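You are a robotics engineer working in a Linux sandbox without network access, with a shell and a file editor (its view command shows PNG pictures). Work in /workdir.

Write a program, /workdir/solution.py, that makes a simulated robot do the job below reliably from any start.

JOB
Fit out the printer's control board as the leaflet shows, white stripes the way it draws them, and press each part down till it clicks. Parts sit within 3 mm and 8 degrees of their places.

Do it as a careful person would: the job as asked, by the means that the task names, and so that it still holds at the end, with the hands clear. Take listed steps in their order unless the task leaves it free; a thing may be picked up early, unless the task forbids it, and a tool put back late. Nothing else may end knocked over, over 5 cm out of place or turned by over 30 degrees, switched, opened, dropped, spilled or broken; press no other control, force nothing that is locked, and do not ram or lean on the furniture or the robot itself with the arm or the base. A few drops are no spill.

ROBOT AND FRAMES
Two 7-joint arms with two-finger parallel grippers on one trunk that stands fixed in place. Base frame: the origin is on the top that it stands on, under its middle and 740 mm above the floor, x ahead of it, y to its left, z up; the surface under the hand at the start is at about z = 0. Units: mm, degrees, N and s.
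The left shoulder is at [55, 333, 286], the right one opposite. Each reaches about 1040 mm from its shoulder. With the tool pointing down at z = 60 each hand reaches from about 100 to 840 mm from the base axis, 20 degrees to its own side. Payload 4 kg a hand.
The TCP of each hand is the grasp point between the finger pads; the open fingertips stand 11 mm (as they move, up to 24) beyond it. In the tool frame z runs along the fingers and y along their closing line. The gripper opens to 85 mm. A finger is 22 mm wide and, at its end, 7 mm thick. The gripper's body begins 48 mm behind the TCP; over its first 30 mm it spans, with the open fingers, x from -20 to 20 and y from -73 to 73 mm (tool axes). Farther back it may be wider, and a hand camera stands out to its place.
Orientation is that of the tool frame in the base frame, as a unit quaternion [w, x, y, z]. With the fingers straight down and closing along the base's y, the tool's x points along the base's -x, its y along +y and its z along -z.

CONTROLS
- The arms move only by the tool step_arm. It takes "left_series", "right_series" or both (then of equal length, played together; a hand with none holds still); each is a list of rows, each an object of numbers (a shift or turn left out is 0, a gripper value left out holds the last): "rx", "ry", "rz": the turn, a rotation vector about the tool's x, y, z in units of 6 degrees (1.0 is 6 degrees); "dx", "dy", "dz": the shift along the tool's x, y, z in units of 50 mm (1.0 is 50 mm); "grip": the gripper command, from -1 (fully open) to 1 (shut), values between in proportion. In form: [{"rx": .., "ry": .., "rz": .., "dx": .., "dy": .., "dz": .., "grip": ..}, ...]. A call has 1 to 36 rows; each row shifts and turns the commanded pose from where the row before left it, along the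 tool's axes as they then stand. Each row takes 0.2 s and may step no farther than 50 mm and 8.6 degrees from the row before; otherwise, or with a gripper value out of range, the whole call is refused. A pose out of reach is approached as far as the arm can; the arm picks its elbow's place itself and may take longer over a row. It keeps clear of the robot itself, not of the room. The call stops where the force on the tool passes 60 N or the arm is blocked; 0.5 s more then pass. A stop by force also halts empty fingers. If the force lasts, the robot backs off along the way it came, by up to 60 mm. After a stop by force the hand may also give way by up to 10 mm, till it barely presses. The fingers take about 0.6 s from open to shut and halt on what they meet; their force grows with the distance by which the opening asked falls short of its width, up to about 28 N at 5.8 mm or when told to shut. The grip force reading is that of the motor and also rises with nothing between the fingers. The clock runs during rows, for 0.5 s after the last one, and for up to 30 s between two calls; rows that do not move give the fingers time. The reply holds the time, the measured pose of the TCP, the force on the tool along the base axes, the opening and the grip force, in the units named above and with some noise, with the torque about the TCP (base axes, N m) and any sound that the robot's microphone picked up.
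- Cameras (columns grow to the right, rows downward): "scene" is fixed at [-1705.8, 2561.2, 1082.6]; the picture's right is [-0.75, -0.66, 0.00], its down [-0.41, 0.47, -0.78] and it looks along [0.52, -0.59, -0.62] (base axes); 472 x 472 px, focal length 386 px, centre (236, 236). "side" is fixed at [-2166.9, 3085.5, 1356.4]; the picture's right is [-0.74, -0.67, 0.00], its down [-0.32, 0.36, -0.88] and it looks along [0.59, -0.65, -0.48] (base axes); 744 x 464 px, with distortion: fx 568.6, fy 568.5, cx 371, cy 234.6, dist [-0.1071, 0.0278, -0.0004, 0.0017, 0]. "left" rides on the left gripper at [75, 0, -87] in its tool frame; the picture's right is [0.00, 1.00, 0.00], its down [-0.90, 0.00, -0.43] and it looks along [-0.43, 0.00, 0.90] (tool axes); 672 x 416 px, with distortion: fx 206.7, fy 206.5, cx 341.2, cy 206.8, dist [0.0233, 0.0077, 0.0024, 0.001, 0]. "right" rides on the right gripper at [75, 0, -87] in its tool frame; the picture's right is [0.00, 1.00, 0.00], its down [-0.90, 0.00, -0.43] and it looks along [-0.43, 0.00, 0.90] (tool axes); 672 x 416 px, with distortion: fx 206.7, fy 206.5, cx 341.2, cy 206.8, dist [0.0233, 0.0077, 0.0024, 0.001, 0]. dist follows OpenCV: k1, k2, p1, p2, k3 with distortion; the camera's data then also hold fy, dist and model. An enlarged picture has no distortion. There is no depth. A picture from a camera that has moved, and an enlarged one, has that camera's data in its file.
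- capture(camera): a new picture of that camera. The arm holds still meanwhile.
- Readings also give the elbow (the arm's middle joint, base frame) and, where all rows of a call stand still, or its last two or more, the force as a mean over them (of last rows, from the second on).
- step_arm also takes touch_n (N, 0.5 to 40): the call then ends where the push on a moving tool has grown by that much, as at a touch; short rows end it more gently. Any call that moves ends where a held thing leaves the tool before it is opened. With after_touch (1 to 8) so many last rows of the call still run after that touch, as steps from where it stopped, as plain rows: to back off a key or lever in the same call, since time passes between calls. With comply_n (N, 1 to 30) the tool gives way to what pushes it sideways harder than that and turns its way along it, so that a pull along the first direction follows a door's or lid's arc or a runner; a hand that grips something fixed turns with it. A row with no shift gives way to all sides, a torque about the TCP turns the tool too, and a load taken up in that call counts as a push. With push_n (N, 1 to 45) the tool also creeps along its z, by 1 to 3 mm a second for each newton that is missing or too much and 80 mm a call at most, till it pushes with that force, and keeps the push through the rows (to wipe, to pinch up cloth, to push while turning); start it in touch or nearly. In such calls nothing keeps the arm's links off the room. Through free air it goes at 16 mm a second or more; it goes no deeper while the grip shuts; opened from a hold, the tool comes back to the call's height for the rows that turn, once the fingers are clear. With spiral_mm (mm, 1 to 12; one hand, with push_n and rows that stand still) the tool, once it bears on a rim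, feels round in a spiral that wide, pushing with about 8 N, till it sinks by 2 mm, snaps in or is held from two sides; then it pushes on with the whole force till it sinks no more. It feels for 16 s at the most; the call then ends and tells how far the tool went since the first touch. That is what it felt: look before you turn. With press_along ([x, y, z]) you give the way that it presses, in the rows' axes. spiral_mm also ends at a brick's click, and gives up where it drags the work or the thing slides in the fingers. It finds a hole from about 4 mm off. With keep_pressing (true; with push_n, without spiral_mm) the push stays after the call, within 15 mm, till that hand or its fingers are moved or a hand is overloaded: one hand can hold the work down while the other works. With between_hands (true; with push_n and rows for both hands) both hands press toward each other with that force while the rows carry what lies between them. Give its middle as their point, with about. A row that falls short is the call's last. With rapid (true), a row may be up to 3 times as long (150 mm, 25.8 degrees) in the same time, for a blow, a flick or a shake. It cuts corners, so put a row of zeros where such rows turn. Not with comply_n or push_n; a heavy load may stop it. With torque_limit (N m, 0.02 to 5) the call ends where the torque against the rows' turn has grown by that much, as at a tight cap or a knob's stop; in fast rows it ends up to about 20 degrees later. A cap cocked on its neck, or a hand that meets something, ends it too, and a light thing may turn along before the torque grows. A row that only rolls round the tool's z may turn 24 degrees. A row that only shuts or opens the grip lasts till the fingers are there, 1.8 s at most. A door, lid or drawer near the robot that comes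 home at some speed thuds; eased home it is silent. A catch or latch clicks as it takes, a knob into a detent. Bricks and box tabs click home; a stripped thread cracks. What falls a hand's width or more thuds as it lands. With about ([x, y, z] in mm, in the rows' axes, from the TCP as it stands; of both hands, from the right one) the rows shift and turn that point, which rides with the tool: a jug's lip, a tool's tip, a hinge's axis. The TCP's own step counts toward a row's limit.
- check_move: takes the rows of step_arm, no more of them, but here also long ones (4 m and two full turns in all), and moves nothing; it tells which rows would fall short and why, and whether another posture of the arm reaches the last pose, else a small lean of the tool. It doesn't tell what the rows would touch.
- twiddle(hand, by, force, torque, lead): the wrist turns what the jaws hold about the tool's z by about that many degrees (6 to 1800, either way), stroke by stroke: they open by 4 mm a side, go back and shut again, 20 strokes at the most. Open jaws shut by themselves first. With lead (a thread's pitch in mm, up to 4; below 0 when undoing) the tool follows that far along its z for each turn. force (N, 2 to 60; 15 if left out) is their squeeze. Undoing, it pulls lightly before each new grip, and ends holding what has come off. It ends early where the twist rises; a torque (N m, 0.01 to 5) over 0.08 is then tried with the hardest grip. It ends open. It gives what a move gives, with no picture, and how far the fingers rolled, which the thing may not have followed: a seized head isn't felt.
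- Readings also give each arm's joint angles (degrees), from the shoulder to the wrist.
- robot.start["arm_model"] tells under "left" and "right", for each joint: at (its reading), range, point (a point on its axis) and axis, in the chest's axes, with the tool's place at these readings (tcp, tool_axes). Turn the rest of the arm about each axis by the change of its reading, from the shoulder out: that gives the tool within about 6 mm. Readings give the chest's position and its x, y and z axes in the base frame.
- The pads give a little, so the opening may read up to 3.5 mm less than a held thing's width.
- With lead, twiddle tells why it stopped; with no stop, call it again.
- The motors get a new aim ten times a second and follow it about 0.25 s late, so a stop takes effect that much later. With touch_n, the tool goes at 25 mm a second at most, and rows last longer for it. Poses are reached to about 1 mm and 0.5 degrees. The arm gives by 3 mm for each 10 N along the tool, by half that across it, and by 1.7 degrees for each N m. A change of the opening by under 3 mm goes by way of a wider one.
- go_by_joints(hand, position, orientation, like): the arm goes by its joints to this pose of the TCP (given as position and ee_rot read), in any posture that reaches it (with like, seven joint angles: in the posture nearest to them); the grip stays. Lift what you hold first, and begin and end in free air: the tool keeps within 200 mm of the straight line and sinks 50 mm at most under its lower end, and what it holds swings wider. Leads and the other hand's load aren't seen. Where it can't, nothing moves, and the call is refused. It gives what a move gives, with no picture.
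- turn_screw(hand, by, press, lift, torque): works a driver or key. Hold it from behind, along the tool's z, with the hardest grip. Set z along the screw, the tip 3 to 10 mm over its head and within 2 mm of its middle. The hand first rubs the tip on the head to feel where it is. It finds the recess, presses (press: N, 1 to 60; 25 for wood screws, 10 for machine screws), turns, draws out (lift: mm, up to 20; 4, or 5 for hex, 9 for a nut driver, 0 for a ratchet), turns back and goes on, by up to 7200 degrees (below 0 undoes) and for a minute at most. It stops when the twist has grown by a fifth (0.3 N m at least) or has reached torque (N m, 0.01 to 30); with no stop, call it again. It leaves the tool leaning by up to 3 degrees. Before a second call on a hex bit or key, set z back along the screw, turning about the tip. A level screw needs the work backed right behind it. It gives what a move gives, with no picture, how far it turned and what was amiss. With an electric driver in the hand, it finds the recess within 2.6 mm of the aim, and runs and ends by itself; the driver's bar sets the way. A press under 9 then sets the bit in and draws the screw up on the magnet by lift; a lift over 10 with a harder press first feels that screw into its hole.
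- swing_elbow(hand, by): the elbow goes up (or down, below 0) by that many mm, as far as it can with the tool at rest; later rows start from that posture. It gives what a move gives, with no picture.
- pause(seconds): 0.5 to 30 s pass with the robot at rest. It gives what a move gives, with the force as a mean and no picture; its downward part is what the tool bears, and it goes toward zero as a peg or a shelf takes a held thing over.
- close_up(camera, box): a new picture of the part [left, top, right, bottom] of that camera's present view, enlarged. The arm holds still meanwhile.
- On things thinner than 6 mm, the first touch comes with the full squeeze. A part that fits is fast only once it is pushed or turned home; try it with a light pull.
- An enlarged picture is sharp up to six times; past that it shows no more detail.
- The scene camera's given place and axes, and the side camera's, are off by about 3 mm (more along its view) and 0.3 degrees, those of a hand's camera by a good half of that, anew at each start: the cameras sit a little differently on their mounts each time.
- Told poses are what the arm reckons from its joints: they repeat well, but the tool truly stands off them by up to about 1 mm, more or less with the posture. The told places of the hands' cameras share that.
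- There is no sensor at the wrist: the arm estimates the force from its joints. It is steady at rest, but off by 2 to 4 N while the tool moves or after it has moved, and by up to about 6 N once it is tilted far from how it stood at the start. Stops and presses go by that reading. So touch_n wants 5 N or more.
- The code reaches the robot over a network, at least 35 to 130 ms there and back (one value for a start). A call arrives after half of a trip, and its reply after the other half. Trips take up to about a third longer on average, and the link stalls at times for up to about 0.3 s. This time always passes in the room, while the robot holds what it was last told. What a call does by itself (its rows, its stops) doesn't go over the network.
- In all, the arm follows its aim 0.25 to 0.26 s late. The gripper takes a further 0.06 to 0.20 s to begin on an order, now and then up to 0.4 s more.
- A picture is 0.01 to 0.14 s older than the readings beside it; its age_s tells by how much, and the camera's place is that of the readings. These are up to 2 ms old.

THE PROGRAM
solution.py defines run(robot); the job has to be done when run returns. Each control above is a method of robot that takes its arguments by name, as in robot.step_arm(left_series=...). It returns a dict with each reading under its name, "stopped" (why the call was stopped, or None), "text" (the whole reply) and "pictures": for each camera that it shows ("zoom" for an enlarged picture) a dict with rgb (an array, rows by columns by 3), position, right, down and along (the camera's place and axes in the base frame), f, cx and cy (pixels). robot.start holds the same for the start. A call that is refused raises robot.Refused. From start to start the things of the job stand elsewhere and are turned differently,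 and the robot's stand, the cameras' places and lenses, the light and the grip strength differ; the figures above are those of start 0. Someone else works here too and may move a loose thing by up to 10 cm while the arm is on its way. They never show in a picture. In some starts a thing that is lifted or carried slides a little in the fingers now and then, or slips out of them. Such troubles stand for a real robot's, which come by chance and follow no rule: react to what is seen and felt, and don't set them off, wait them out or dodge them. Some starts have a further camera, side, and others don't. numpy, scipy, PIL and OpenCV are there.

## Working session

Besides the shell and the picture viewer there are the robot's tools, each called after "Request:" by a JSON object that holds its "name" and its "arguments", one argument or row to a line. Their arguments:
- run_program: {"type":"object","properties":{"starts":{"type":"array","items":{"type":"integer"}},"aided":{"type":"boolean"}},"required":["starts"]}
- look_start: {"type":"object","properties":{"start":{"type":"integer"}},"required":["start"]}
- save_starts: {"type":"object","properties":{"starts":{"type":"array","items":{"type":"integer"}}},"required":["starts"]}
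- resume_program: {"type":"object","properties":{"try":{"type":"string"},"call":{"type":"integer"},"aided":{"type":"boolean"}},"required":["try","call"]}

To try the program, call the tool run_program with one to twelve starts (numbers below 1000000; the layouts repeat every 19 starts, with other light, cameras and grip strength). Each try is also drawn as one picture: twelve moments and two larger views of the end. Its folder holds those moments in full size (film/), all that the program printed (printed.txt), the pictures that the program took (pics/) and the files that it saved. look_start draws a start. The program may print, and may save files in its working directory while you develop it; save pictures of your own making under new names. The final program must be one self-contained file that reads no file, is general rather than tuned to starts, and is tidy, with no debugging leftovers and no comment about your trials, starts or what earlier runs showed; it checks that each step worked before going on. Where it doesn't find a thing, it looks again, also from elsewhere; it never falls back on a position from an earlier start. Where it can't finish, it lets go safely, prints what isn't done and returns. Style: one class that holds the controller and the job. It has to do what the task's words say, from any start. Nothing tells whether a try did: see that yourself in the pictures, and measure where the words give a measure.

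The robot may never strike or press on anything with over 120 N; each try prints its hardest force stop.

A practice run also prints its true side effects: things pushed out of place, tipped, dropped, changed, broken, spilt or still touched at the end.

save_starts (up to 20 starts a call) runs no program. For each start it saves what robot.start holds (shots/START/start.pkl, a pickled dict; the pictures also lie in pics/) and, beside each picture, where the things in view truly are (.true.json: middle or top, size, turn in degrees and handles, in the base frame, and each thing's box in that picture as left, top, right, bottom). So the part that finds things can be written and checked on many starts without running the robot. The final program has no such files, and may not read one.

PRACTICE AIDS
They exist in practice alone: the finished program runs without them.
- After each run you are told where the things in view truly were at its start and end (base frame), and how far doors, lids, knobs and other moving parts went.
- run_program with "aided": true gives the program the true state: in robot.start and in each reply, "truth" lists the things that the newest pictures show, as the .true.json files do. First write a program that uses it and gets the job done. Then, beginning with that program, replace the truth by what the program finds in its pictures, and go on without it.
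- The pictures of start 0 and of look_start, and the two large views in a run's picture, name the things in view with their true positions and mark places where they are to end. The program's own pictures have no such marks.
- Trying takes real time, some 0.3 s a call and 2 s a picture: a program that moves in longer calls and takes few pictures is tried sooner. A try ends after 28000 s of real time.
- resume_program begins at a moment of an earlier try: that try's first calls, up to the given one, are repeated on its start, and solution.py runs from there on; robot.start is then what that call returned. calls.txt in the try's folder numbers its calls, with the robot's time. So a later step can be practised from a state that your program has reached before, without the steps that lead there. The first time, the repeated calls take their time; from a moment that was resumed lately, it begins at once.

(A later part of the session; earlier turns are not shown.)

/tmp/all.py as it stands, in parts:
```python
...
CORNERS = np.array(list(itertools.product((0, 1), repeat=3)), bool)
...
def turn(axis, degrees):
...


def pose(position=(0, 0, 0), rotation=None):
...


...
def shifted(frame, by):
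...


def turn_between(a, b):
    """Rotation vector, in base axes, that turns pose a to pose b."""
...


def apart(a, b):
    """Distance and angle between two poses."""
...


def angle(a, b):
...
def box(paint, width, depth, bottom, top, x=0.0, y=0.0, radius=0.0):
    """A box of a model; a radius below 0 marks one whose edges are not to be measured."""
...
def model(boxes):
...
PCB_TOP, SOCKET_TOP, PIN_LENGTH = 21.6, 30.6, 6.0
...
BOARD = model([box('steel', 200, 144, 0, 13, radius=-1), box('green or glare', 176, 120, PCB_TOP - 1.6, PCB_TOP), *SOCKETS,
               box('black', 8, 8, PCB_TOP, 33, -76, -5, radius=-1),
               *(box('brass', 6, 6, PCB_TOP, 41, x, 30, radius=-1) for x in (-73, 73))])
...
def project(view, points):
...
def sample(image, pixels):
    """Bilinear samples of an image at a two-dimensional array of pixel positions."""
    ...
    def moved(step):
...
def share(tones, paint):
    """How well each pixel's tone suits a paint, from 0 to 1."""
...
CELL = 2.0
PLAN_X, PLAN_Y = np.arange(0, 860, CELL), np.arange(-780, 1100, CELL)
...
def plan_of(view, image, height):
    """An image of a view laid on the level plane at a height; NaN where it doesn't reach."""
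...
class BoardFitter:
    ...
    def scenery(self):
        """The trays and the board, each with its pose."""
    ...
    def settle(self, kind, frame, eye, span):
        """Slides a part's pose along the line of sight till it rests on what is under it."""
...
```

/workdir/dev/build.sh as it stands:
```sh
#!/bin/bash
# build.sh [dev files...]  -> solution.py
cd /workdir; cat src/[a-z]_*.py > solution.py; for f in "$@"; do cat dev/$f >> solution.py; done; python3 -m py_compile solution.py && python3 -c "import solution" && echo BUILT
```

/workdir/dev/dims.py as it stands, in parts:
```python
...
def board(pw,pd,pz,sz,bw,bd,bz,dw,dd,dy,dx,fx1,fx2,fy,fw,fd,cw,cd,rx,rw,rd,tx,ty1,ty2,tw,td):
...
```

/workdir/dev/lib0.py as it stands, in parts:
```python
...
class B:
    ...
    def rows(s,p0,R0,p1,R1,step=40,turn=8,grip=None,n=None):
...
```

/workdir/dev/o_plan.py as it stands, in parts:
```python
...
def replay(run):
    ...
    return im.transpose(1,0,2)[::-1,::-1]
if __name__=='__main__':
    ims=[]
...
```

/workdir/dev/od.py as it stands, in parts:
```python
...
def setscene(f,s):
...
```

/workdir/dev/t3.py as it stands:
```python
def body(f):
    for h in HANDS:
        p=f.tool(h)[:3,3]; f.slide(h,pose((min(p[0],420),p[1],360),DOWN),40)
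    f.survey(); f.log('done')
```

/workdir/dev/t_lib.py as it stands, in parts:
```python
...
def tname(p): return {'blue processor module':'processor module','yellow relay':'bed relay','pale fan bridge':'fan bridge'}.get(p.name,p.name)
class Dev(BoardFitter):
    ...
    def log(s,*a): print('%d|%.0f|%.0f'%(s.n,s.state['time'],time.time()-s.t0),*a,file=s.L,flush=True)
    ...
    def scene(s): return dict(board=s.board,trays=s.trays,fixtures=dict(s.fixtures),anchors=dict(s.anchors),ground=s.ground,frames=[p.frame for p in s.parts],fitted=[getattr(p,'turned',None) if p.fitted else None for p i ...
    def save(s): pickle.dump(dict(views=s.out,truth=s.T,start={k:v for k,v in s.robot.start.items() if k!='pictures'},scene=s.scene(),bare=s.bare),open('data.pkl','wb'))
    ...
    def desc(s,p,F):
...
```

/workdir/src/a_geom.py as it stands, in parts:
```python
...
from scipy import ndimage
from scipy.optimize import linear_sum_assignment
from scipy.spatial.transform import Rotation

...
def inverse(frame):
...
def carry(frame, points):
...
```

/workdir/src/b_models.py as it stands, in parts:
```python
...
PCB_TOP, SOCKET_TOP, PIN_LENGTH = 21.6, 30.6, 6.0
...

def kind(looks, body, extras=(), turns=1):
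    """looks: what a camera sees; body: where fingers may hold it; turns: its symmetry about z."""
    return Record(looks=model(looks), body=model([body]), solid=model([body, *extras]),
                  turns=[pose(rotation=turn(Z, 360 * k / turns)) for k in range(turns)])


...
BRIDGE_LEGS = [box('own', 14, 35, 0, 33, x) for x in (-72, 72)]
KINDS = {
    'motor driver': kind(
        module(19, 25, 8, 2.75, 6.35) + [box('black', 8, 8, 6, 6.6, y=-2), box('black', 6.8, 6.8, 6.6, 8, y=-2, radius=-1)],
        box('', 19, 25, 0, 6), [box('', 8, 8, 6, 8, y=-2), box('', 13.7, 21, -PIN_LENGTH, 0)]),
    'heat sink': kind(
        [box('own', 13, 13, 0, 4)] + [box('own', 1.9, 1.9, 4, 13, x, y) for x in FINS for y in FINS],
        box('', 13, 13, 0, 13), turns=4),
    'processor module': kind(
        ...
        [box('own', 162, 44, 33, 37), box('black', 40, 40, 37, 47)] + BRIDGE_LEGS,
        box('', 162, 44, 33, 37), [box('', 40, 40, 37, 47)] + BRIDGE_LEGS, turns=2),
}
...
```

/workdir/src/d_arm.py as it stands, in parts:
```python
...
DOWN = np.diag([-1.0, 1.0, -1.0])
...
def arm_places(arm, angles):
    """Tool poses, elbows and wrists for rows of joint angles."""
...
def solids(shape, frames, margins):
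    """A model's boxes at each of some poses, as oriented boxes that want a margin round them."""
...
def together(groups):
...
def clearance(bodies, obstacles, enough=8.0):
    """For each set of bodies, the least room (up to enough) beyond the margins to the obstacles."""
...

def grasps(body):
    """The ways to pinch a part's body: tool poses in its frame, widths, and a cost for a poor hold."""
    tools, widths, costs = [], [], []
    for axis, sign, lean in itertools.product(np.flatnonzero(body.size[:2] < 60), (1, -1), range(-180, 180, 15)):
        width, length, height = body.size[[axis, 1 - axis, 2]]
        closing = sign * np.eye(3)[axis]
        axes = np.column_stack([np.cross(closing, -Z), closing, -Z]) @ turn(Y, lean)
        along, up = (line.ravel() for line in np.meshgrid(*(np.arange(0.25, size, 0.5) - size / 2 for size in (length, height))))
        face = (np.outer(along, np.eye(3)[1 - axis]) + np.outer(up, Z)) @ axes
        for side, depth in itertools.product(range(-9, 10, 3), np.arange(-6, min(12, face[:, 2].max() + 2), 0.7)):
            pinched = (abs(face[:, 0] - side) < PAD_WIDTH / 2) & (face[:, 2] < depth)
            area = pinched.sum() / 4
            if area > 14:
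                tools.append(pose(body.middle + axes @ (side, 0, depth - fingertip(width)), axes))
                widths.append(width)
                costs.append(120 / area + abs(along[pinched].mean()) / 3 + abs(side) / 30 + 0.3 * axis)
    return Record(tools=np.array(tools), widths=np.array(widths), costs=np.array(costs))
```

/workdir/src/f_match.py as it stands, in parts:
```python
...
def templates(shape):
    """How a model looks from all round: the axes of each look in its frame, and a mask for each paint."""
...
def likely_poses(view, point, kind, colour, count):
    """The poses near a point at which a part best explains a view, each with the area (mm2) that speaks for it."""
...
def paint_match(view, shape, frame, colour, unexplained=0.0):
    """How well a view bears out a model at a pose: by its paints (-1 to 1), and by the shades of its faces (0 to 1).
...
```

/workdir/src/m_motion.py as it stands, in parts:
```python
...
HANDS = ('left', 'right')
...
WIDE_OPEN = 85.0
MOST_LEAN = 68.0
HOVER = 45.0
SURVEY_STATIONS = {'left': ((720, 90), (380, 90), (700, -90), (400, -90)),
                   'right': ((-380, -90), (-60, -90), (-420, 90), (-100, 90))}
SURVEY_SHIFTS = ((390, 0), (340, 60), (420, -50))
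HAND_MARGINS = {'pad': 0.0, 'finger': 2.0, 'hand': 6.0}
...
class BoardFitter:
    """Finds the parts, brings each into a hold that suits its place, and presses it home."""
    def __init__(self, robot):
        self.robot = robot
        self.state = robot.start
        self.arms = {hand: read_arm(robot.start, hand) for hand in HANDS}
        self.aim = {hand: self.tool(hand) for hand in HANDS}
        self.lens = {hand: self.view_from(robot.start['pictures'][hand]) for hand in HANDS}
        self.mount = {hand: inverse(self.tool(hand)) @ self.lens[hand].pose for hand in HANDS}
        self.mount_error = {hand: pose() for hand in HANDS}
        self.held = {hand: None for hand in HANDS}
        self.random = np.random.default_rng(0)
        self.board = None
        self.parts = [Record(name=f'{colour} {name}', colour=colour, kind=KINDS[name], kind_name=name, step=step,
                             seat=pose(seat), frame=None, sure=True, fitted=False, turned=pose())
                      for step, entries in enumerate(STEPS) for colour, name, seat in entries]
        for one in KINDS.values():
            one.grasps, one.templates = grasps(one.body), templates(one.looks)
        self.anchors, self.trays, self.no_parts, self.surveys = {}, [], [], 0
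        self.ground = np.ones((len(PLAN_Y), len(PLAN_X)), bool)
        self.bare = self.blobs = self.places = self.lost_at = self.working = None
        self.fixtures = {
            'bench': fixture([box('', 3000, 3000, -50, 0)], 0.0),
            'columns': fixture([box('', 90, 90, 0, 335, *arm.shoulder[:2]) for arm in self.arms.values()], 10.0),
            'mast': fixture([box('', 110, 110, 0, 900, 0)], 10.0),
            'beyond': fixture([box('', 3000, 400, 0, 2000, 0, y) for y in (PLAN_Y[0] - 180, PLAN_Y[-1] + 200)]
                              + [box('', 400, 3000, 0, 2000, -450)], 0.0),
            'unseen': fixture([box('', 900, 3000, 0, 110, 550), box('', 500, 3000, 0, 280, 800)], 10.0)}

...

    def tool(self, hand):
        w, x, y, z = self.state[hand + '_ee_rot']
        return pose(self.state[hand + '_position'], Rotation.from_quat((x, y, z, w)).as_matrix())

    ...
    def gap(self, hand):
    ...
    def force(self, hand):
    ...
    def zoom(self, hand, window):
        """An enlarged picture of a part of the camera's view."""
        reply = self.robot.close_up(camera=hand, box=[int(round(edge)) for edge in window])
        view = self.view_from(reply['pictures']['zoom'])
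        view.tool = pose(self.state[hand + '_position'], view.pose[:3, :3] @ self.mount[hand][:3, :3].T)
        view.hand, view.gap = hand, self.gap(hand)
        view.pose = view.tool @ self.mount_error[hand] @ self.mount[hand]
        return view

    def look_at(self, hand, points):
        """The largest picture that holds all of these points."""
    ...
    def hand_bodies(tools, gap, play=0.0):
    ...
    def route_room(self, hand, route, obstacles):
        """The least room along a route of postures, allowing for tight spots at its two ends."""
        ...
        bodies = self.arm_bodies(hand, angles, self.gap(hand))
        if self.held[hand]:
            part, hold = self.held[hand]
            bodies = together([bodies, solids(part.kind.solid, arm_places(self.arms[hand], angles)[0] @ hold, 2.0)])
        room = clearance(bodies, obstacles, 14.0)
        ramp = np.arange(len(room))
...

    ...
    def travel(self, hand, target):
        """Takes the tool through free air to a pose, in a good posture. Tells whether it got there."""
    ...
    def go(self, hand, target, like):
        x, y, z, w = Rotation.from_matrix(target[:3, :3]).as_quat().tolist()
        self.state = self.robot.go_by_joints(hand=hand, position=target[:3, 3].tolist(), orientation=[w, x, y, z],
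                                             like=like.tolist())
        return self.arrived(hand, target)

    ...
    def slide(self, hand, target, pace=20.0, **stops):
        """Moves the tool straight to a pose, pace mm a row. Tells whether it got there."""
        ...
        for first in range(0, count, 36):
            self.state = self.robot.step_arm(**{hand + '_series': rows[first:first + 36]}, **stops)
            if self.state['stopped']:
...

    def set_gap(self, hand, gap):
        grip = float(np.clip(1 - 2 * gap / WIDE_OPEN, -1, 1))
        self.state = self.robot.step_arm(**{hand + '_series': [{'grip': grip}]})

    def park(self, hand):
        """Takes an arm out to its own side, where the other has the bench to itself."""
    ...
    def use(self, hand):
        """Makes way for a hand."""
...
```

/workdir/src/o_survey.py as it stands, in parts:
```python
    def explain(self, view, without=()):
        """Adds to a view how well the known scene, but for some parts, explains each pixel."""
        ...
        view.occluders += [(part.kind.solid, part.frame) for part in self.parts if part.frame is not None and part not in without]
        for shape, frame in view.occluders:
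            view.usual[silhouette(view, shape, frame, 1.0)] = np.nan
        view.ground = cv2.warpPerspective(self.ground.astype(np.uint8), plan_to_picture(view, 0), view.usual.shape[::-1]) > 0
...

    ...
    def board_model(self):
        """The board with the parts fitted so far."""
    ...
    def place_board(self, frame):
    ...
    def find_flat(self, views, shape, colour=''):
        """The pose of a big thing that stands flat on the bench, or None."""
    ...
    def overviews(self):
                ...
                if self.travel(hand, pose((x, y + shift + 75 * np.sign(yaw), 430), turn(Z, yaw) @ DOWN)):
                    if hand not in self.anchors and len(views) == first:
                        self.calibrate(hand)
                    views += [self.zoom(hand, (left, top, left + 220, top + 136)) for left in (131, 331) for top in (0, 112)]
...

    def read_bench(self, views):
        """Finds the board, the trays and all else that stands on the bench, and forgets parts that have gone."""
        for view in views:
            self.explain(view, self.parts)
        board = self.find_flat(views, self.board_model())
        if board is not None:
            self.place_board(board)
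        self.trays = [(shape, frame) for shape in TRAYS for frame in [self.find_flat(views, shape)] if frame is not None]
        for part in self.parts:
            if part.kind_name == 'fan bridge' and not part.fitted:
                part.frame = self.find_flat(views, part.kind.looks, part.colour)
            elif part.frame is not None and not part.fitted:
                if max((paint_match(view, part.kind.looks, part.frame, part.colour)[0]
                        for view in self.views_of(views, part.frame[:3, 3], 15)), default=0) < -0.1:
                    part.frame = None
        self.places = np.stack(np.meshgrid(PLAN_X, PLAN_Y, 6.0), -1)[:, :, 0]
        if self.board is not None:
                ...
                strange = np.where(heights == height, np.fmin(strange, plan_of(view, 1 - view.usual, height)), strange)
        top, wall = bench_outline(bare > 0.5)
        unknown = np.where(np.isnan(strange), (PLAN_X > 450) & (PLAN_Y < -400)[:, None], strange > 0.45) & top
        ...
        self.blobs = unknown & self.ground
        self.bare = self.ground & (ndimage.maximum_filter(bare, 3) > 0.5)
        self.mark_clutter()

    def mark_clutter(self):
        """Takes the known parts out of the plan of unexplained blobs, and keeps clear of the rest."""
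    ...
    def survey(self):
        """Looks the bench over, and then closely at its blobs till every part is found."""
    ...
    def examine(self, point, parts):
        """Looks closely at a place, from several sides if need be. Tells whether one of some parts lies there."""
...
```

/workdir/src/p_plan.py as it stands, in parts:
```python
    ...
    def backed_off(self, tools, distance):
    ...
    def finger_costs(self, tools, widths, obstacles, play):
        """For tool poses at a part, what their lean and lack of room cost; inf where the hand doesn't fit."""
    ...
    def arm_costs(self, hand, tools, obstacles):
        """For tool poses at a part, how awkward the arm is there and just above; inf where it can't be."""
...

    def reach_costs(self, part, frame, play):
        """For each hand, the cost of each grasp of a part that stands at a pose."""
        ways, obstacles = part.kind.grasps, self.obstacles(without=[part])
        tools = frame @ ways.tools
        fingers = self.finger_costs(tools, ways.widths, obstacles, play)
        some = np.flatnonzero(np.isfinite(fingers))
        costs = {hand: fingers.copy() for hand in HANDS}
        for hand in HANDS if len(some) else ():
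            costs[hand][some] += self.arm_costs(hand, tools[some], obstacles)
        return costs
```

View /workdir/pics/m.png

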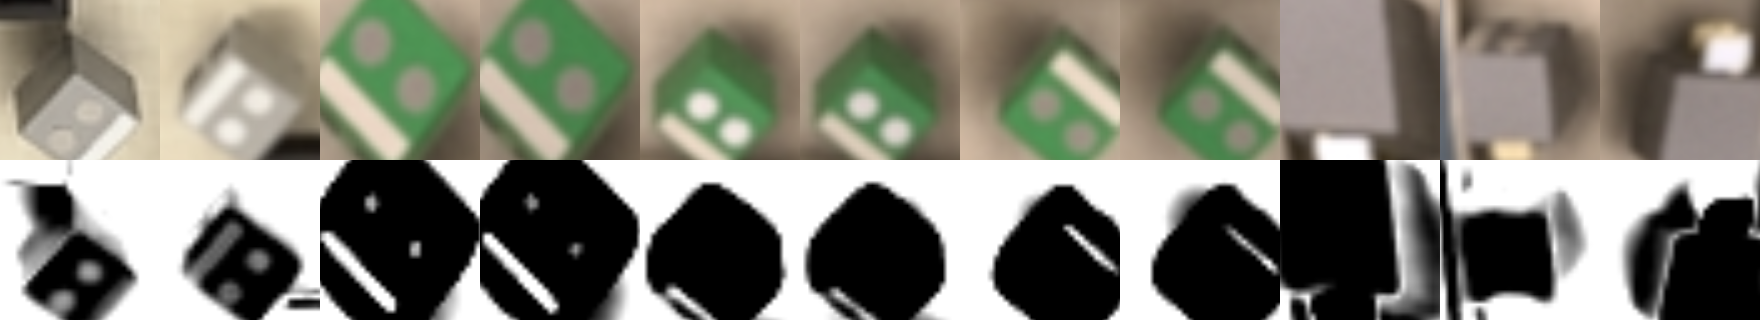

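```bash
cd /workdir; python3 - <<'E'
import re
s=open('src/o_survey.py').read()
a=s.index("        self.places = np.stack(np.meshgrid(PLAN_X, PLAN_Y, 6.0)")
b=s.index("        top, wall = bench_outline")
s=s[:a]+'''        for view in views:
            self.explain(view)

        def strange_at(height):
            return np.fmin.reduce([plan_of(view, 1 - view.usual, height) for view in views])

        self.places, strange = np.stack(np.meshgrid(PLAN_X, PLAN_Y, 6.0), -1)[:, :, 0], strange_at(6)
        for shape, frame in self.scenery():
            floor, rim = (PCB_TOP, 8) if shape is BOARD else (4, 0)
            within = (abs(carry(inverse(frame), self.places)[..., :2]) < shape.size[:2] / 2 - rim).all(-1)
            strange[within] = np.fmax.reduce([strange_at(floor + lift)[within] for lift in (3, 9, 16)])
            self.places[within, 2] = floor + 8
        bare = np.nan_to_num(np.fmax.reduce([plan_of(view, share(view.tones, 'bench'), 0) for view in views]))
'''+s[b:]
open('src/o_survey.py','w').write(s)
s=open('src/a_geom.py').read().replace("from scipy.optimize import linear_sum_assignment\n","")
open('src/a_geom.py','w').write(s)
E
time OMP_NUM_THREADS=1 python3 dev/o_plan.py 016_start38 016_start39 016_start41; dev/build.sh t_lib.py t3.py
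```

```text
016_start38 161 clean 28 []
016_start39 87 clean 22 []
016_start41 71 clean 21 []
BUILT
real	0m50.372s
user	0m52.308s
sys	0m3.030s
```

```bash
cd /workdir
python3 - <<'E'
s=open('src/b_models.py').read()
s=s.replace('''def kind(looks, body, extras=(), turns=1):
    """looks: what a camera sees; body: where fingers may hold it; turns: its symmetry about z."""
    return Record(looks=model(looks), body=model([body]), solid=model([body, *extras]),''','''def kind(looks, body, extras=(), turns=1, entry=PIN_LENGTH):
    """looks: what a camera sees; body: where fingers may hold it; turns: its symmetry; entry: how deep it goes in."""
    return Record(looks=model(looks), body=model([body]), solid=model([body, *extras]), entry=entry,''')
s=s.replace("box('', 13, 13, 0, 13), turns=4)","box('', 13, 13, 0, 13), turns=4, entry=2.0)")
s=s.replace("+ BRIDGE_LEGS, turns=2),","+ BRIDGE_LEGS, turns=2, entry=19.5),")
open('src/b_models.py','w').write(s)

s=open('src/d_arm.py').read()
s=s.replace("\n\n\n\ndef grasps","\n\n\ndef grasps").rstrip('\n')+'''


def rests(solid):
    """The poses at which a part can be left to stand or lie on the bench, each with a cost for how easily it topples."""
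    found = []
    for rotation in [np.eye(3)] + [turn(axis, 90) for axis in (X, -X, Y, -Y)]:
        corners = (solid.corners - solid.middle) @ rotation.T
        feet = corners[corners[:, 2] < corners[:, 2].min() + 0.1]
        slimness = np.ptp(corners[:, 2]) / np.ptp(feet[:, :2], axis=0).min()
        if slimness < 5:
            found.append((pose(-rotation @ solid.middle - feet[0, 2] * Z, rotation), slimness ** 2 / 12))
    return found
'''
open('src/d_arm.py','w').write(s)

s=open('src/f_match.py').read()
s=s.rstrip('\n')+'''


def stripe_turn(view, kind, frame):
    """The turn about its z that puts a part's stripe where a view shows it, or None where no stripe shows."""
    stripe = kind.looks.paints.index('white')
    shares = np.stack(np.meshgrid(np.linspace(0.2, 0.8, 9), (0.35, 0.5, 0.65), 1.0), -1)[:, :, 0]
    spots = kind.looks.low[stripe] + shares * (kind.looks.high - kind.looks.low)[stripe]
    if angle(frame[:3, 2], view.pose[:3, 3] - frame[:3, 3]) > 75:
        return None
    turns = [pose(rotation=turn(Z, yaw)) for yaw in range(0, 360, 90 if np.ptp(kind.body.size[:2]) < 1 else 180)]
    whiteness = np.array([np.median(sample(view.rgb, project(view, carry(frame @ one, spots))).min(-1)) for one in turns])
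    return turns[whiteness.argmax()] if whiteness.max() > 1.1 * np.sort(whiteness)[-2] else None
'''
open('src/f_match.py','w').write(s)

s=open('src/m_motion.py').read()
s=s.replace("HOVER = 45.0\n","HOVER = 45.0\nPICK_PLAY, SEAT_PLAY = 8.0, 5.0\nSTAGE_COST = 3.0\n")
s=s.replace("frame=None, sure=True, fitted=False, turned=pose())","frame=None, sure=True, fitted=False, turned=pose(), shunned=0.0, staged=0)")
s=s.replace("one.grasps, one.templates = grasps(one.body), templates(one.looks)","one.grasps, one.rests, one.templates = grasps(one.body), rests(one.solid), templates(one.looks)")
s=s.replace("self.anchors, self.trays, self.no_parts, self.surveys = {}, [], [], 0","self.anchors, self.trays, self.no_parts, self.sounds, self.surveys = {}, [], [], [], 0")
s=s.replace('''    def tool(self, hand):
''','''    def heed(self, reply):
        """Notes the sounds that a reply tells of."""
        for line in reply['text'].splitlines():
            self.sounds += [sound for sound in ('snap', 'pop') if line.startswith('heard') and sound in line]
        return reply

    def tool(self, hand):
''')
s=s.replace("reply = self.robot.close_up(camera=hand, box=[int(round(edge)) for edge in window])","reply = self.heed(self.robot.close_up(camera=hand, box=[int(round(edge)) for edge in window]))")
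s=s.replace('''        self.state = self.robot.go_by_joints(hand=hand, position=target[:3, 3].tolist(), orientation=[w, x, y, z],
                                             like=like.tolist())''','''        self.state = self.heed(self.robot.go_by_joints(hand=hand, position=target[:3, 3].tolist(),
                                                       orientation=[w, x, y, z], like=like.tolist()))''')
s=s.replace("self.state = self.robot.step_arm(**{hand + '_series': rows[first:first + 36]}, **stops)","self.state = self.heed(self.robot.step_arm(**{hand + '_series': rows[first:first + 36]}, **stops))")
s=s.replace("self.state = self.robot.step_arm(**{hand + '_series': [{'grip': grip}]})","self.state = self.heed(self.robot.step_arm(**{hand + '_series': [{'grip': grip}]}))")
s=s.replace('''        if self.held[hand]:
            part, hold = self.held[hand]
            bodies = together([bodies, solids(part.kind.solid, arm_places(self.arms[hand], angles)[0] @ hold, 2.0)])''','''        if self.held[hand]:
            load = self.held[hand]
            bodies = together([bodies, solids(load.part.kind.solid, arm_places(self.arms[hand], angles)[0] @ load.hold, 2.0)])''')
open('src/m_motion.py','w').write(s.rstrip('\n')+'\n\n')

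s=open('src/o_survey.py').read()
s=s.replace('''        for shape, frame in view.occluders:
            view.usual[''','''        load = self.held[view.hand]
        if load and load.part not in without:
            view.occluders.append((load.part.kind.solid, view.tool @ load.hold))
        for shape, frame in view.occluders:
            view.usual[''')
s=s.replace('''                    if hand not in self.anchors and len(views) == first:
''','''                    if self.gap(hand) < WIDE_OPEN - 3:
                        self.set_gap(hand, WIDE_OPEN)
                    if hand not in self.anchors and len(views) == first:
''')
s=s.replace("self.bare = self.ground & (ndimage.maximum_filter(bare, 3) > 0.5)","self.bare = self.ground & np.isfinite(strange)")
open('src/o_survey.py','w').write(s.rstrip('\n')+'\n\n')

s=open('src/p_plan.py').read()
a=s.index("    def reach_costs")
s=s[:a]+'''    def reach_costs(self, part, frame, play):
        """The cost of each grasp of a part that stands at a pose: a row for each hand."""
        ways, obstacles = part.kind.grasps, self.obstacles(without=[part])
        tools = frame @ ways.tools
        costs = np.tile(self.finger_costs(tools, ways.widths, obstacles, play), (len(HANDS), 1))
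        some = np.flatnonzero(np.isfinite(costs[0]))
        for row, hand in zip(costs, HANDS) if len(some) else ():
            row[some] += self.arm_costs(hand, tools[some], obstacles)
        return costs

    def free_spots(self, part, near):
        """Some places on the bare bench with room for a part, those near a point and the board first."""
        radius = np.linalg.norm(part.kind.solid.size) / 2 + 12
        room = np.minimum(ndimage.distance_transform_edt(self.bare & ~self.blobs) * CELL - radius,
                          ndimage.distance_transform_edt(self.ground) * CELL - radius - 30)
        spots = (self.places * (1, 1, 0))[::8, ::8][room[::8, ::8] > 0]
        patch = model([box('', 1.6 * radius, 1.6 * radius, 9, 30)])
        spots = spots[clearance(solids(patch, [pose(spot) for spot in spots], 0.0), self.obstacles(without=[part])) > 7.9]
        chosen = []
        for spot in sorted(spots, key=lambda spot: np.linalg.norm(spot - near) + np.linalg.norm(spot - self.board[:3, 3])):
            if len(chosen) < 20 and all(np.linalg.norm(spot - other) > 70 for other in chosen):
                chosen.append(spot)
        return np.reshape(chosen, (-1, 3))

    def stages(self, part, near):
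        """Poses on the bench at which a part may be set down: each with its own cost and that of each grasp there."""
        ways, spots, yaws = part.kind.grasps, self.free_spots(part, near), range(0, 360, 30)
        axes = np.array([turn(Z, yaw) @ DOWN @ turn(Y, lean) for yaw in yaws for lean in range(-60, 61, 15)])
        tools = np.array([pose(spot + 14 * Z - rotation @ (0, 0, 18), rotation) for spot in spots for rotation in axes])
        bench = self.fixtures.pop('bench')
        obstacles, self.fixtures['bench'] = self.obstacles(without=[part]), bench
        room = np.minimum(*(clearance(self.hand_bodies(self.backed_off(tools, distance), ways.widths.max(), PICK_PLAY),
                                      obstacles, 20.0) for distance in (0, HOVER)))
        table = np.array([self.arm_costs(hand, tools, obstacles) + np.where(room < 8, np.inf, 1 - room / 20) for hand in HANDS])
        table = table.reshape(len(HANDS), len(spots), len(axes)).transpose(1, 0, 2).astype(np.float32)
        frames, own, costs = [], [], []
        for rest, wobble in part.kind.rests:
            fingers = self.finger_costs(rest @ ways.tools, ways.widths, solids(bench.shape, pose(), 0.0), PICK_PLAY)
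            for yaw in yaws:
                frame = pose(rotation=turn(Z, yaw)) @ rest
                nearest = ((frame @ ways.tools)[:, :3, :3].reshape(-1, 9) @ axes.reshape(-1, 9).T).argmax(1)
                frames += [shifted(frame, spot) for spot in spots]
                own.append(wobble + (np.linalg.norm(spots - near, axis=1) + np.linalg.norm(spots - self.board[:3, 3], axis=1)) / 500)
                costs.append(table[..., nearest] + fingers.astype(np.float32))
        return frames, np.concatenate(own), np.concatenate(costs)

    def plan(self, part, first, near):
        """The best next move of a part, or None. first is what each grasp costs to begin with.

        A move goes to the part's seat or, where it has to be turned over or taken anew, to the bench.
        """
        ways = part.kind.grasps
        seated = np.array([self.reach_costs(part, self.board @ part.seat @ same, SEAT_PLAY) for same in part.kind.turns])
        direct = onward = seated.min(0) + ways.costs
        first = first + part.shunned + [[0.4 * (hand != self.working)] for hand in HANDS]
        penalty = STAGE_COST * (1 + part.staged / 2)
        if not (first + direct).min() < (first + ways.costs).min() + direct.min() + penalty and len(self.free_spots(part, near)):
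            frames, own, costs = self.stages(part, near)
            for _ in range(3):
                worth = (costs + onward.astype(np.float32)).min((1, 2)) + own + penalty
                onward = np.minimum(direct, (costs + worth[:, None, None].astype(np.float32)).min(0) + ways.costs)
        row, grasp = np.unravel_index((first + onward).argmin(), first.shape)
        move = Record(hand=HANDS[row], grasp=grasp, cost=(first + onward)[row, grasp], stage=None,
                      turned=part.kind.turns[seated[:, row, grasp].argmin()])
        if onward[row, grasp] < direct[row, grasp]:
            move.stage = frames[(costs[:, row, grasp] + worth).argmin()]
        return move if np.isfinite(move.cost) else None

    @staticmethod
    def shun(part, hand, tool):
        """Makes grasps of a part that are turned like this tool pose (in the part's frame) dearer for a hand."""
        alike = np.einsum('nij,ij->n', part.kind.grasps.tools[:, :3, :3], tool[:3, :3]) > 2.8
        part.shunned = part.shunned + np.outer([2.0 * (one == hand) + 0.5 for one in HANDS], alike)

'''
open('src/p_plan.py','w').write(s)
E
cat > src/q_hands.py <<'E'
    # -------------------------------------------------------------- checking from close by

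    def sight(self, hand, part, frame, freedom, earlier=()):
        """Fits a part's pose, from about where it should be, to a new picture and some earlier ones."""
        looks = part.kind.looks
        view = self.explain(self.look_at(hand, carry(frame, looks.middle + (looks.size + 14) * (CORNERS - 0.5))), [part])
        frame, support = refine([*earlier, view], looks, frame, freedom, (2.5, 1.5, 1.0, 0.6, 0.4), view.occluders + self.scenery())
        colours = paint_match(view, looks, frame, part.colour)[0]
        return Record(view=view, frame=frame, support=support, colours=colours, merit=(support + colours) / 2)

    def look_again(self, part):
        """Forgets where a part lay, and looks for it at that place."""
        self.lost_at, part.frame = carry(part.frame, part.kind.looks.middle), None
        self.examine(self.lost_at, [part])

    def still_held(self, hand):
        """Tells whether the fingers still hold something, and takes the part for lost if they don't."""
        load = self.held[hand]
        if load and self.gap(hand) < 0.3 * load.gap:
            self.lost_at, self.held[hand] = self.tool(hand)[:3, 3] * (1, 1, 0), None
        return self.held[hand] is not None

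    def check_hold(self, hand):
        """Sees how the held part sits in the fingers. Tells whether it is the part and the hold that were reckoned with."""
        if not self.still_held(hand):
            return False
        load = self.held[hand]
        part, before = load.part, load.hold
        seen = self.sight(hand, part, self.tool(hand) @ before, (1.5, 1.5, 1.5, 5, 5, 5))
        if seen.support < 0.7:
            guesses = [seen.frame] + [frame for frame, _ in likely_poses(
                seen.view, carry(seen.frame, part.kind.looks.middle), part.kind, part.colour, 4)]
            for frame in guesses:
                frame, support = refine([seen.view], part.kind.looks, frame, (3, 3, 3, 10, 10, 10), (4, 2.5, 1.5, 1, 0.6, 0.4),
                                        seen.view.occluders)
                if support > seen.support + 0.1:
                    seen.frame, seen.support = frame, support
        load.known = seen.support > 0.4
        if not load.known:
            return False
        twins = [other for other in self.parts if other.kind is part.kind and not other.fitted]
        shown = max(twins, key=lambda other: paint_match(seen.view, part.kind.looks, seen.frame, other.colour)[0] + 0.15 * (other is part))
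        if shown is not part:
            part.frame, shown.frame, load.part = shown.frame, None, shown
        stripe = stripe_turn(seen.view, part.kind, seen.frame) if 'white' in part.kind.looks.paints else pose()
        load.hold, load.upright = inverse(seen.view.tool) @ seen.frame @ (pose() if stripe is None else stripe), stripe is not None
        distance, turned = apart(before, load.hold)
        return shown is part and distance < 4 and turned < 10

    def check_board(self, hand, point, size):
        """Fits the board's pose to a picture of the patch round a point. Tells whether the board is still there."""
        view = self.explain(self.look_at(hand, point + size * (CORNERS - 0.5) * (1, 1, 0)), [p for p in self.parts if p.fitted])
        shape = self.board_model()
        frame, support = refine([view], shape, self.board, (2, 2, 1, 0.2, 0.2, 0.7), (3, 2, 1.5, 1, 0.6), view.occluders)
        if support > 0.35:
            self.place_board(frame)
        return support > 0.35

    def find_board(self, hand):
        """Looks for the board from higher up, after it has been moved."""
        for _ in range(2):
            self.slide(hand, self.backed_off(self.aim[hand], 70))
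            camera = self.camera(hand, self.tool(hand))
            column, row = project(camera, self.board[:3, 3]).clip((210, 130), (462, 286))
            frame = self.find_flat([self.explain(self.zoom(hand, (column - 210, row - 130, column + 210, row + 130)))], self.board_model())
            if frame is not None:
                self.place_board(frame)
                return True
        return False

    # -------------------------------------------------------------- picking up and setting down

    def pick(self, part):
        """Takes a part up in a hold that leads on to its seat."""
        move = self.plan(part, self.reach_costs(part, part.frame, PICK_PLAY), part.frame[:3, 3])
        if move is None:
            return self.look_again(part)
        hand, grasp, width = move.hand, part.kind.grasps.tools[move.grasp], part.kind.grasps.widths[move.grasp]
        self.use(hand)
        self.set_gap(hand, width + PICK_PLAY)
        planned, views = part.frame, []
        if not self.travel(hand, self.backed_off(planned @ grasp, HOVER)):
            return self.shun(part, hand, grasp)
        for distance, pace in ((16, 10), (0, 3)):
            seen = self.sight(hand, part, part.frame, (2, 2, 0.7, 2, 2, 5), views)
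            if seen.merit < 0.5:
                self.slide(hand, self.backed_off(planned @ grasp, HOVER))
                return self.look_again(part)
            part.frame, views = seen.frame, [seen.view]
            off, turned = apart(planned, part.frame)
            if off > 4 or turned > 8:
                return self.slide(hand, self.backed_off(planned @ grasp, HOVER))
            target = self.backed_off(part.frame @ grasp, distance)
            self.slide(hand, target, pace, touch_n=8)
        if apart(target, self.tool(hand))[0] < 2.5:
            self.set_gap(hand, 0)
            if -4.5 < self.gap(hand) - width < 2.5:
                self.held[hand] = Record(part=part, hold=inverse(self.tool(hand)) @ part.frame, width=width, gap=self.gap(hand),
                                         origin=part.frame, known=True, upright=False)
                part.frame = None
                if self.slide(hand, shifted(self.aim[hand], 8 * Z), 4):
                    self.slide(hand, self.backed_off(self.aim[hand], HOVER - 8), 10)
                return self.check_hold(hand)
            self.set_gap(hand, width + PICK_PLAY)
        self.slide(hand, self.backed_off(self.aim[hand], HOVER), 10)
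        self.shun(part, hand, grasp)
        return self.look_again(part)

    def let_go(self, hand, play):
        """Takes the push off a part that has been set down, opens the fingers and draws them out."""
        load, here = self.held[hand], self.tool(hand)
        load.part.frame = here @ load.hold
        self.slide(hand, shifted(here, (self.aim[hand][:3, 3] - here[:3, 3]).clip(-0.8, 0.8)), 2)
        self.set_gap(hand, load.width + play)
        self.held[hand] = None
        self.slide(hand, self.backed_off(self.aim[hand], 12), 4)
        self.slide(hand, self.backed_off(self.aim[hand], HOVER - 12), 12)

    def set_down(self, hand, frame):
        """Sets the held part down on the bench at a pose, and sees how it has come to rest."""
        load = self.held[hand]
        part, known = load.part, load.known
        if not self.travel(hand, self.backed_off(frame @ inverse(load.hold), HOVER)):
            return self.still_held(hand) and self.shun(part, hand, inverse(load.hold))
        if known and not self.check_hold(hand):
            return None
        target = frame @ inverse(load.hold)
        if self.slide(hand, shifted(target, (6 if known else 25) * Z), 10):
            self.slide(hand, shifted(target, -(1.5 if known else 15) * Z), 1.5, touch_n=6)
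        if self.still_held(hand):
            self.let_go(hand, PICK_PLAY)
            part.staged += 1
            seen = self.sight(hand, part, frame, (2, 2, 0.7, 1, 1, 5))
            part.frame = seen.frame
            if seen.merit < 0.65 or not known:
                self.look_again(part)
        return None

    # -------------------------------------------------------------- fitting

    def deliver(self, hand):
        """Brings the held part to its seat or, where this hold doesn't serve, to the bench."""
        load = self.held[hand]
        part, tools, held = load.part, load.part.kind.grasps.tools, inverse(load.hold)
        unlike = np.linalg.norm(tools[:, :3, 3] - held[:3, 3], axis=1) + 25 * np.linalg.norm(tools[:, :3, :3] - held[:3, :3], axis=(1, 2))
        first = np.where(np.outer([one == hand for one in HANDS], unlike < unlike.min() + 2), unlike - unlike.min(), np.inf)
        move = self.plan(part, first, self.tool(hand)[:3, 3]) if load.known else None
        if move is None:
            spots = self.free_spots(part, self.tool(hand)[:3, 3])
            self.set_down(hand, shifted(load.origin, spots[part.staged % len(spots)] - load.origin[:3, 3] * (1, 1, 0)))
        elif move.stage is not None:
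            self.set_down(hand, move.stage)
        else:
            self.insert(hand, move.turned)

    def insert(self, hand, turned):
        """Lines the held part up over its seat by sight, and presses it down till it clicks."""
        load = self.held[hand]
        part, entry = load.part, load.part.kind.entry

        def over_seat(height):
            return shifted(self.board @ part.seat @ turned @ inverse(load.hold), height * Z)

        hover = self.backed_off(over_seat(entry + 6), HOVER - 10)
        if not self.travel(hand, hover):
            return self.still_held(hand) and self.shun(part, hand, inverse(load.hold))
        if not self.check_board(hand, self.board[:3, 3] + PCB_TOP * Z, 200):
            load.known = self.find_board(hand)
            return None
        if not self.check_hold(hand):
            return None
        if not load.upright:
            load.known = False
            return None
        lined_up = (self.slide(hand, over_seat(entry + 5), 10, touch_n=10) and self.check_hold(hand)
                    and self.check_board(hand, carry(self.board, part.seat[:3, 3]), 110 + 0.5 * part.kind.body.size[0]))
        height, sounds = math.inf, len(self.sounds)
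        if lined_up:
            self.slide(hand, over_seat(entry + 2), 2)
            for depth in (entry - 5, -3, -7, -11):
                self.slide(hand, over_seat(depth), 2)
                height = self.tool(hand)[2, 3] - over_seat(0)[2, 3]
                stuck = height > entry - 1.2 and height - depth > 6
                if stuck or 'snap' in self.sounds[sounds:] and depth < -5 or self.force(hand)[2] > 28 or not self.still_held(hand):
                    break
        if not self.still_held(hand):
            return None
        if 'snap' not in self.sounds[sounds:] and height > entry - 1.2:
            self.slide(hand, over_seat(entry + 5), 4)
            self.slide(hand, hover)
            return self.still_held(hand)
        self.let_go(hand, SEAT_PLAY)
        part.turned = turned
        return self.check_seat(hand, part, self.sounds[sounds:][-1:] == ['snap'])

    def check_seat(self, hand, part, clicked):
        """Sees whether a part that has been let go sits in its place, and presses it home if it hasn't clicked."""
        seat = self.board @ part.seat @ part.turned
        seen = self.sight(hand, part, seat, (1, 1, 2, 3, 3, 3))
        distance, turned = apart(seat, seen.frame)
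        if clicked and distance < 2.5 and turned < 6:
            part.fitted, part.frame = True, seat
        else:
            self.look_again(part)

E
cat > src/r_job.py <<'E'
    # -------------------------------------------------------------- the job

    def fit(self, part):
        """Gets one part into its seat, whatever state it is found in. Tells whether that worked."""
        for _ in range(24):
            if part.fitted:
                break
            if self.still_held(self.working):
                self.deliver(self.working)
            elif part.frame is None or self.board is None:
                self.survey()
            else:
                self.pick(part)
        return part.fitted

    def work(self):
        for hand in HANDS:
            x, y, _ = self.tool(hand)[:3, 3]
            self.slide(hand, pose((min(x, 420), y, 360), DOWN), 40)
        self.survey()
        for part in self.parts:
            if not self.fit(part):
                break
        for hand in HANDS:
            self.park(hand)
E
cat > dev/t4.py <<'E'

def traced(name,fmt):
    fn=getattr(BoardFitter,name)
    def call(s,*a,**k):
        t0=time.time(); r=fn(s,*a,**k); m=fmt(s,r,*a,**k)
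        if m: s.log(name,m,*(['(%.0fs)'%(time.time()-t0)] if time.time()-t0>8 else []))
        return r
    setattr(Dev,name,call)
def gdesc(p,g):
    T=p.kind.grasps.tools[g]; return 'w%.0f lean%.0f c%.1f'%(p.kind.grasps.widths[g],math.degrees(math.atan2(T[2,0],-T[2,2])),p.kind.grasps.costs[g])
def dd(A,B): return '%s %s'%((B-A)[:3,3].round(1),turn_between(A,B).round(1))
def f_sight(s,r,hand,part,frame,*a):
    r.view.rec.update(part=part.name,prior=frame,fit=r.frame,scene=s.scene(),held=s.held[hand] and s.held[hand].hold)
    return '%s d%s s%.2f c%.2f'%('HELD' if s.held[hand] else '',dd(frame,r.frame),r.support,r.colours)
traced('sight',f_sight)
traced('plan',lambda s,r,part,*a:'%s %s'%(part.name,r and '%s %s cost %.1f %s'%(r.hand,gdesc(part,r.grasp),r.cost,'SEAT' if r.stage is None else 'STAGE '+s.desc(part,r.stage))))
traced('travel',lambda s,r,hand,t:not r and 'FAILED %s %s'%(hand,t[:3,3].round()))
traced('set_gap',lambda s,r,hand,g:g==0 and 'gap %.1f force %.0f F%s'%(s.gap(hand),s.state[hand+'_finger_force'],s.force(hand)))
traced('slide',lambda s,r,hand,t,pace=20,**k:(pace<=3 or not r) and '%s z%.1f err%s F%s %s'%(r,t[2,3],(s.tool(hand)-t)[:3,3].round(1),s.force(hand).round(),s.state['stopped'] or ''))
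traced('check_hold',lambda s,r,hand:not r and 'NO %s'%(s.held[hand] and (s.held[hand].known,s.held[hand].part.name),))
traced('find_board',lambda s,r,hand:'%s %s'%(r,s.board[:3,3]))
traced('survey',lambda s,r:'missing %s'%[p.name for p in s.parts if p.frame is None])
traced('look_again',lambda s,r,p:'%s %s'%(p.name,p.frame is not None))
traced('shun',lambda s,r,*a:'x') if 0 else 0
def _fit(s,p):
    s.log('=====',p.name,p.frame is not None and s.desc(p,p.frame)); r=BoardFitter.fit(s,p); s.log('FITTED' if r else 'NOT FITTED',p.name); s.save(); return r
Dev.fit=_fit
_refine=refine; LAST={}
def refine(*a,**k):
    LAST['r']=r=_refine(*a,**k); return r
def _cb(s,hand,point,size):
    B=s.board; r=BoardFitter.check_board(s,hand,point,size); F,sup=LAST['r']; s.out[-1].update(prior=B,board=F,scene=s.scene(),held=s.held[hand] and s.held[hand].hold)
    s.log('board',r,(carry(F@inverse(B),point)-point).round(1),'yaw %.2f z%.1f s%.2f'%(turn_between(B,F)[2],F[2,3],sup)); return r
Dev.check_board=_cb
def body(f):
    f.work(); f.log('END',[p.name for p in f.parts if not p.fitted]); print('not fitted',[p.name for p in f.parts if not p.fitted])
E
cat > /tmp/c.py <<'E'
exec(open('/workdir/dev/o_plan.py').read().split("if __name__")[0])
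exec(open('/workdir/dev/t4.py').read().split('def gdesc')[1].split('def dd')[0].join(['def gdesc','']))
run='016_start41'; d,f,V=replay(run); bl=f.blobs; setscene(f,d['scene']); f.mark_clutter()
print({k:(len(v.grasps.costs),len(v.rests)) for k,v in KINDS.items()})
for p in f.parts:
    if p.frame is None: print(p.name,'missing'); continue
    t0=time.time(); m=f.plan(p,f.reach_costs(p,p.frame,8),p.frame[:3,3])
    print(p.name,p.frame[2,:3].round(1),m and (m.hand,gdesc(p,m.grasp),round(m.cost,1),None if m.stage is None else (m.stage[:3,3].round(),m.stage[2,:3].round())),'%.1fs'%(time.time()-t0),flush=True)
    if m: p.fitted=True; p.turned=m.turned; p.frame=f.board@p.seat@m.turned
E
OMP_NUM_THREADS=1 python3 /tmp/c.py
```

```text
{'motor driver': (13868, 5), 'heat sink': (14576, 5), 'processor module': (14672, 3), 'relay': (17332, 5), 'fuse': (12924, 4), 'terminal plug': (17192, 5), 'fan bridge': (7460, 1)}
purple motor driver [-0.  0.  1.] ('right', 'w19 lean0 c0.9', np.float64(6.9), (array([368.,   4.,   6.]), array([0., 0., 1.]))) 2.1s
green motor driver [ 0.4 -0.3 -0.9] None 2.3s
red motor driver [ 0.  0. -1.] ('right', 'w19 lean-120 c4.2', np.float64(23.5), (array([369., -59.,  13.]), array([0., 1., 0.]))) 1.7s
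orange motor driver [ 0. -0.  1.] ('right', 'w25 lean0 c1.9', np.float64(3.3), None) 0.5s
purple heat sink [ 0. -0.  1.] ('left', 'w13 lean-15 c1.4', np.float64(2.0), None) 2.4s
green heat sink [-0.1 -0.7 -0.7] ('left', 'w13 lean-120 c2.6', np.float64(12.1), (array([339., -50.,   7.]), array([ 0., -1.,  0.]))) 5.1s
red heat sink [0. 0. 1.] ('left', 'w13 lean0 c0.9', np.float64(1.9), None) 2.4s
orange heat sink [ 0. -0.  1.] ('left', 'w13 lean-15 c1.4', np.float64(2.0), None) 2.2s
blue processor module [-0.  -0.2  1. ] ('left', 'w22 lean0 c1.4', np.float64(1.9), None) 0.6s
yellow relay [ 0. -0.  1.] ('left', 'w19 lean15 c0.7', np.float64(1.3), None) 1.7s
blue fuse [ 1.  -0.2  0.1] ('left', 'w19 lean-30 c8.3', np.float64(11.3), None) 2.5s
red fuse [-1.  -0.   0.2] None 1.8s
grey terminal plug [-1. -0. -0.] ('left', 'w16 lean-90 c3.5', np.float64(13.0), (array([371.,  -7.,   8.]), array([-1.,  0.,  0.]))) 2.4s
green terminal plug [ 0. -0.  1.] ('right', 'w16 lean0 c1.0', np.float64(2.5), None) 1.4s
pale fan bridge [0. 0. 1.] ('right', 'w44 lean0 c1.7', np.float64(2.1), None) 0.7s
```

```bash
cd /workdir; ls src; python3 - <<'E'
s=open('src/p_plan.py').read()
a=s.index("        frames, own, costs = [], [], []")
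b=s.index("    @staticmethod\n    def shun")
s=s[:a]+'''        far = (np.linalg.norm(spots - near, axis=1) + np.linalg.norm(spots - self.board[:3, 3], axis=1)) / 500
        found = []
        for rest, wobble in part.kind.rests:
            fingers = self.finger_costs(rest @ ways.tools, ways.widths, solids(bench.shape, pose(), 0.0), PICK_PLAY)
            some = np.flatnonzero(np.isfinite(fingers))
            for yaw in yaws if len(some) else ():
                frame = pose(rotation=turn(Z, yaw)) @ rest
                nearest = ((frame @ ways.tools[some])[:, :3, :3].reshape(-1, 9) @ axes.reshape(-1, 9).T).argmax(1)
                found.append(Record(frames=np.array([shifted(frame, spot) for spot in spots]), own=wobble + far, grasps=some,
                                    costs=table[..., nearest] + fingers[some].astype(np.float32)))
        return found

    def plan(self, part, first, near):
        """The best next move of a part, or None. first is what each grasp costs to begin with.

        A move goes to the part's seat or, where it has to be turned over or taken anew, to the bench.
        """
        ways = part.kind.grasps
        seated = np.array([self.reach_costs(part, self.board @ part.seat @ same, SEAT_PLAY) for same in part.kind.turns])
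        onward = seated.min(0) + ways.costs
        first = first + part.shunned + [[0.4 * (hand != self.working)] for hand in HANDS]
        penalty, targets = STAGE_COST * (1 + part.staged / 2), np.zeros((*first.shape, 4, 4))
        if not (first + onward).min() < (first + ways.costs).min() + onward.min() + penalty:
            for stage in 3 * self.stages(part, near):
                worth = (stage.costs + onward[:, stage.grasps]).min((1, 2)) + stage.own + penalty
                total = stage.costs + worth[:, None, None] + ways.costs[stage.grasps]
                rows, columns = np.nonzero(total.min(0) < onward[:, stage.grasps])
                onward[rows, stage.grasps[columns]] = total.min(0)[rows, columns]
                targets[rows, stage.grasps[columns]] = stage.frames[total.argmin(0)[rows, columns]]
        row, grasp = np.unravel_index((first + onward).argmin(), first.shape)
        move = Record(hand=HANDS[row], grasp=grasp, cost=(first + onward)[row, grasp],
                      stage=targets[row, grasp] if targets[row, grasp].any() else None,
                      turned=part.kind.turns[seated[:, row, grasp].argmin()])
        return move if np.isfinite(move.cost) else None

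'''+s[b:]
s=s.replace('''        ways, spots, yaws = part.kind.grasps, self.free_spots(part, near), range(0, 360, 30)
''','''        ways, spots, yaws = part.kind.grasps, self.free_spots(part, near), range(0, 360, 30)
        if not len(spots):
            return []
''')
open('src/p_plan.py','w').write(s)
E
cat > /tmp/c.py <<'E'
exec(open('/workdir/dev/o_plan.py').read().split("if __name__")[0])
exec(open('/workdir/dev/t4.py').read().split('def gdesc')[1].split('def dd')[0].join(['def gdesc','']))
run='016_start41'; d,f,V=replay(run); setscene(f,d['scene']); T=TRUTHS[3][2]
for p in f.parts:
    t=T[tname(p)]; R=turn(Z,t['yaw'])@turn(Y,t['tilt']); p.frame=pose(np.array(t['centre'])-R@p.kind.looks.middle,R)
    p.frame=f.settle(p.kind,p.frame,p.frame[:3,3]+1e4*Z,10)
f.mark_clutter()
for p in f.parts:
    for k in range(4):
        t0=time.time(); m=f.plan(p,f.reach_costs(p,p.frame,8),p.frame[:3,3])
        print(p.name,p.frame[:3,3].round(),p.frame[2,:3].round(1),m and (m.hand,gdesc(p,m.grasp),'%.1f'%m.cost),'%.1fs'%(time.time()-t0),flush=True)
        if not m or m.stage is None: break
        p.frame=m.stage; p.staged+=1
    if m: p.fitted=True; p.turned=m.turned; p.frame=f.board@p.seat@m.turned
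E
OMP_NUM_THREADS=1 python3 /tmp/c.py
```

```text
a_geom.py
b_models.py
c_fit.py
d_arm.py
e_paint.py
f_match.py
m_motion.py
n_sight.py
o_survey.py
p_plan.py
q_hands.py
r_job.py
purple motor driver [327.  59.   6.] [0. 0. 1.] ('right', 'w19 lean0 c0.9', '6.9') 1.7s
purple motor driver [368.   4.   6.] [0. 0. 1.] ('left', 'w25 lean0 c1.9', '2.4') 0.6s
green motor driver [388. 205.  12.] [-0.  0. -1.] ('left', 'w19 lean150 c4.0', '22.3') 1.5s
green motor driver [385. 373.  13.] [ 0. -1.  0.] ('right', 'w19 lean-60 c6.3', '9.5') 1.7s
red motor driver [253. 302.  12.] [-0.  0. -1.] ('right', 'w19 lean-120 c4.2', '23.6') 1.6s
red motor driver [369. -59.  13.] [0. 1. 0.] ('left', 'w19 lean-45 c3.1', '12.3') 1.5s
red motor driver [336.  20.   6.] [0. 0. 1.] ('left', 'w19 lean0 c1.4', '2.0') 0.4s
orange motor driver [429. -52.   6.] [0. 0. 1.] ('right', 'w25 lean0 c1.9', '3.1') 0.7s
purple heat sink [331. 361.   0.] [0. 0. 1.] ('left', 'w13 lean-15 c1.4', '2.0') 2.9s
green heat sink [418.  66.   0.] [0. 0. 1.] ('left', 'w13 lean0 c1.2', '1.6') 2.4s
red heat sink [399. 297.   4.] [0. 0. 1.] ('left', 'w13 lean0 c0.9', '1.8') 2.4s
orange heat sink [268. 430.   0.] [0. 0. 1.] ('left', 'w13 lean-15 c1.7', '2.3') 1.6s
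blue processor module [ 359. -178.   22.] [-0.2  0.   1. ] ('left', 'w22 lean0 c1.4', '2.0') 0.5s
yellow relay [ 306. -372.    6.] [0. 0. 1.] ('left', 'w19 lean15 c0.7', '1.3') 1.2s
blue fuse [ 158. -202.    3.] [-1.  0.  0.] ('left', 'w19 lean-45 c7.8', '12.1') 1.4s
red fuse [ 214. -181.   20.] [-1.   0.  -0.3] None 1.2s
grey terminal plug [ 215. -294.   22.] [-1.  0.  0.] ('left', 'w16 lean-90 c1.1', '10.2') 1.7s
grey terminal plug [371.  -7.   8.] [-1.  0.  0.] ('left', 'w16 lean-30 c2.1', '4.6') 0.6s
green terminal plug [ 393. -305.   10.] [0. 0. 1.] ('right', 'w16 lean0 c1.0', '2.6') 1.3s
pale fan bridge [314. 118.   0.] [0. 0. 1.] ('right', 'w44 lean0 c1.7', '2.1') 0.6s
```

```bash
cd /workdir; dev/build.sh t_lib.py t4.py
```

```text
BUILT
```

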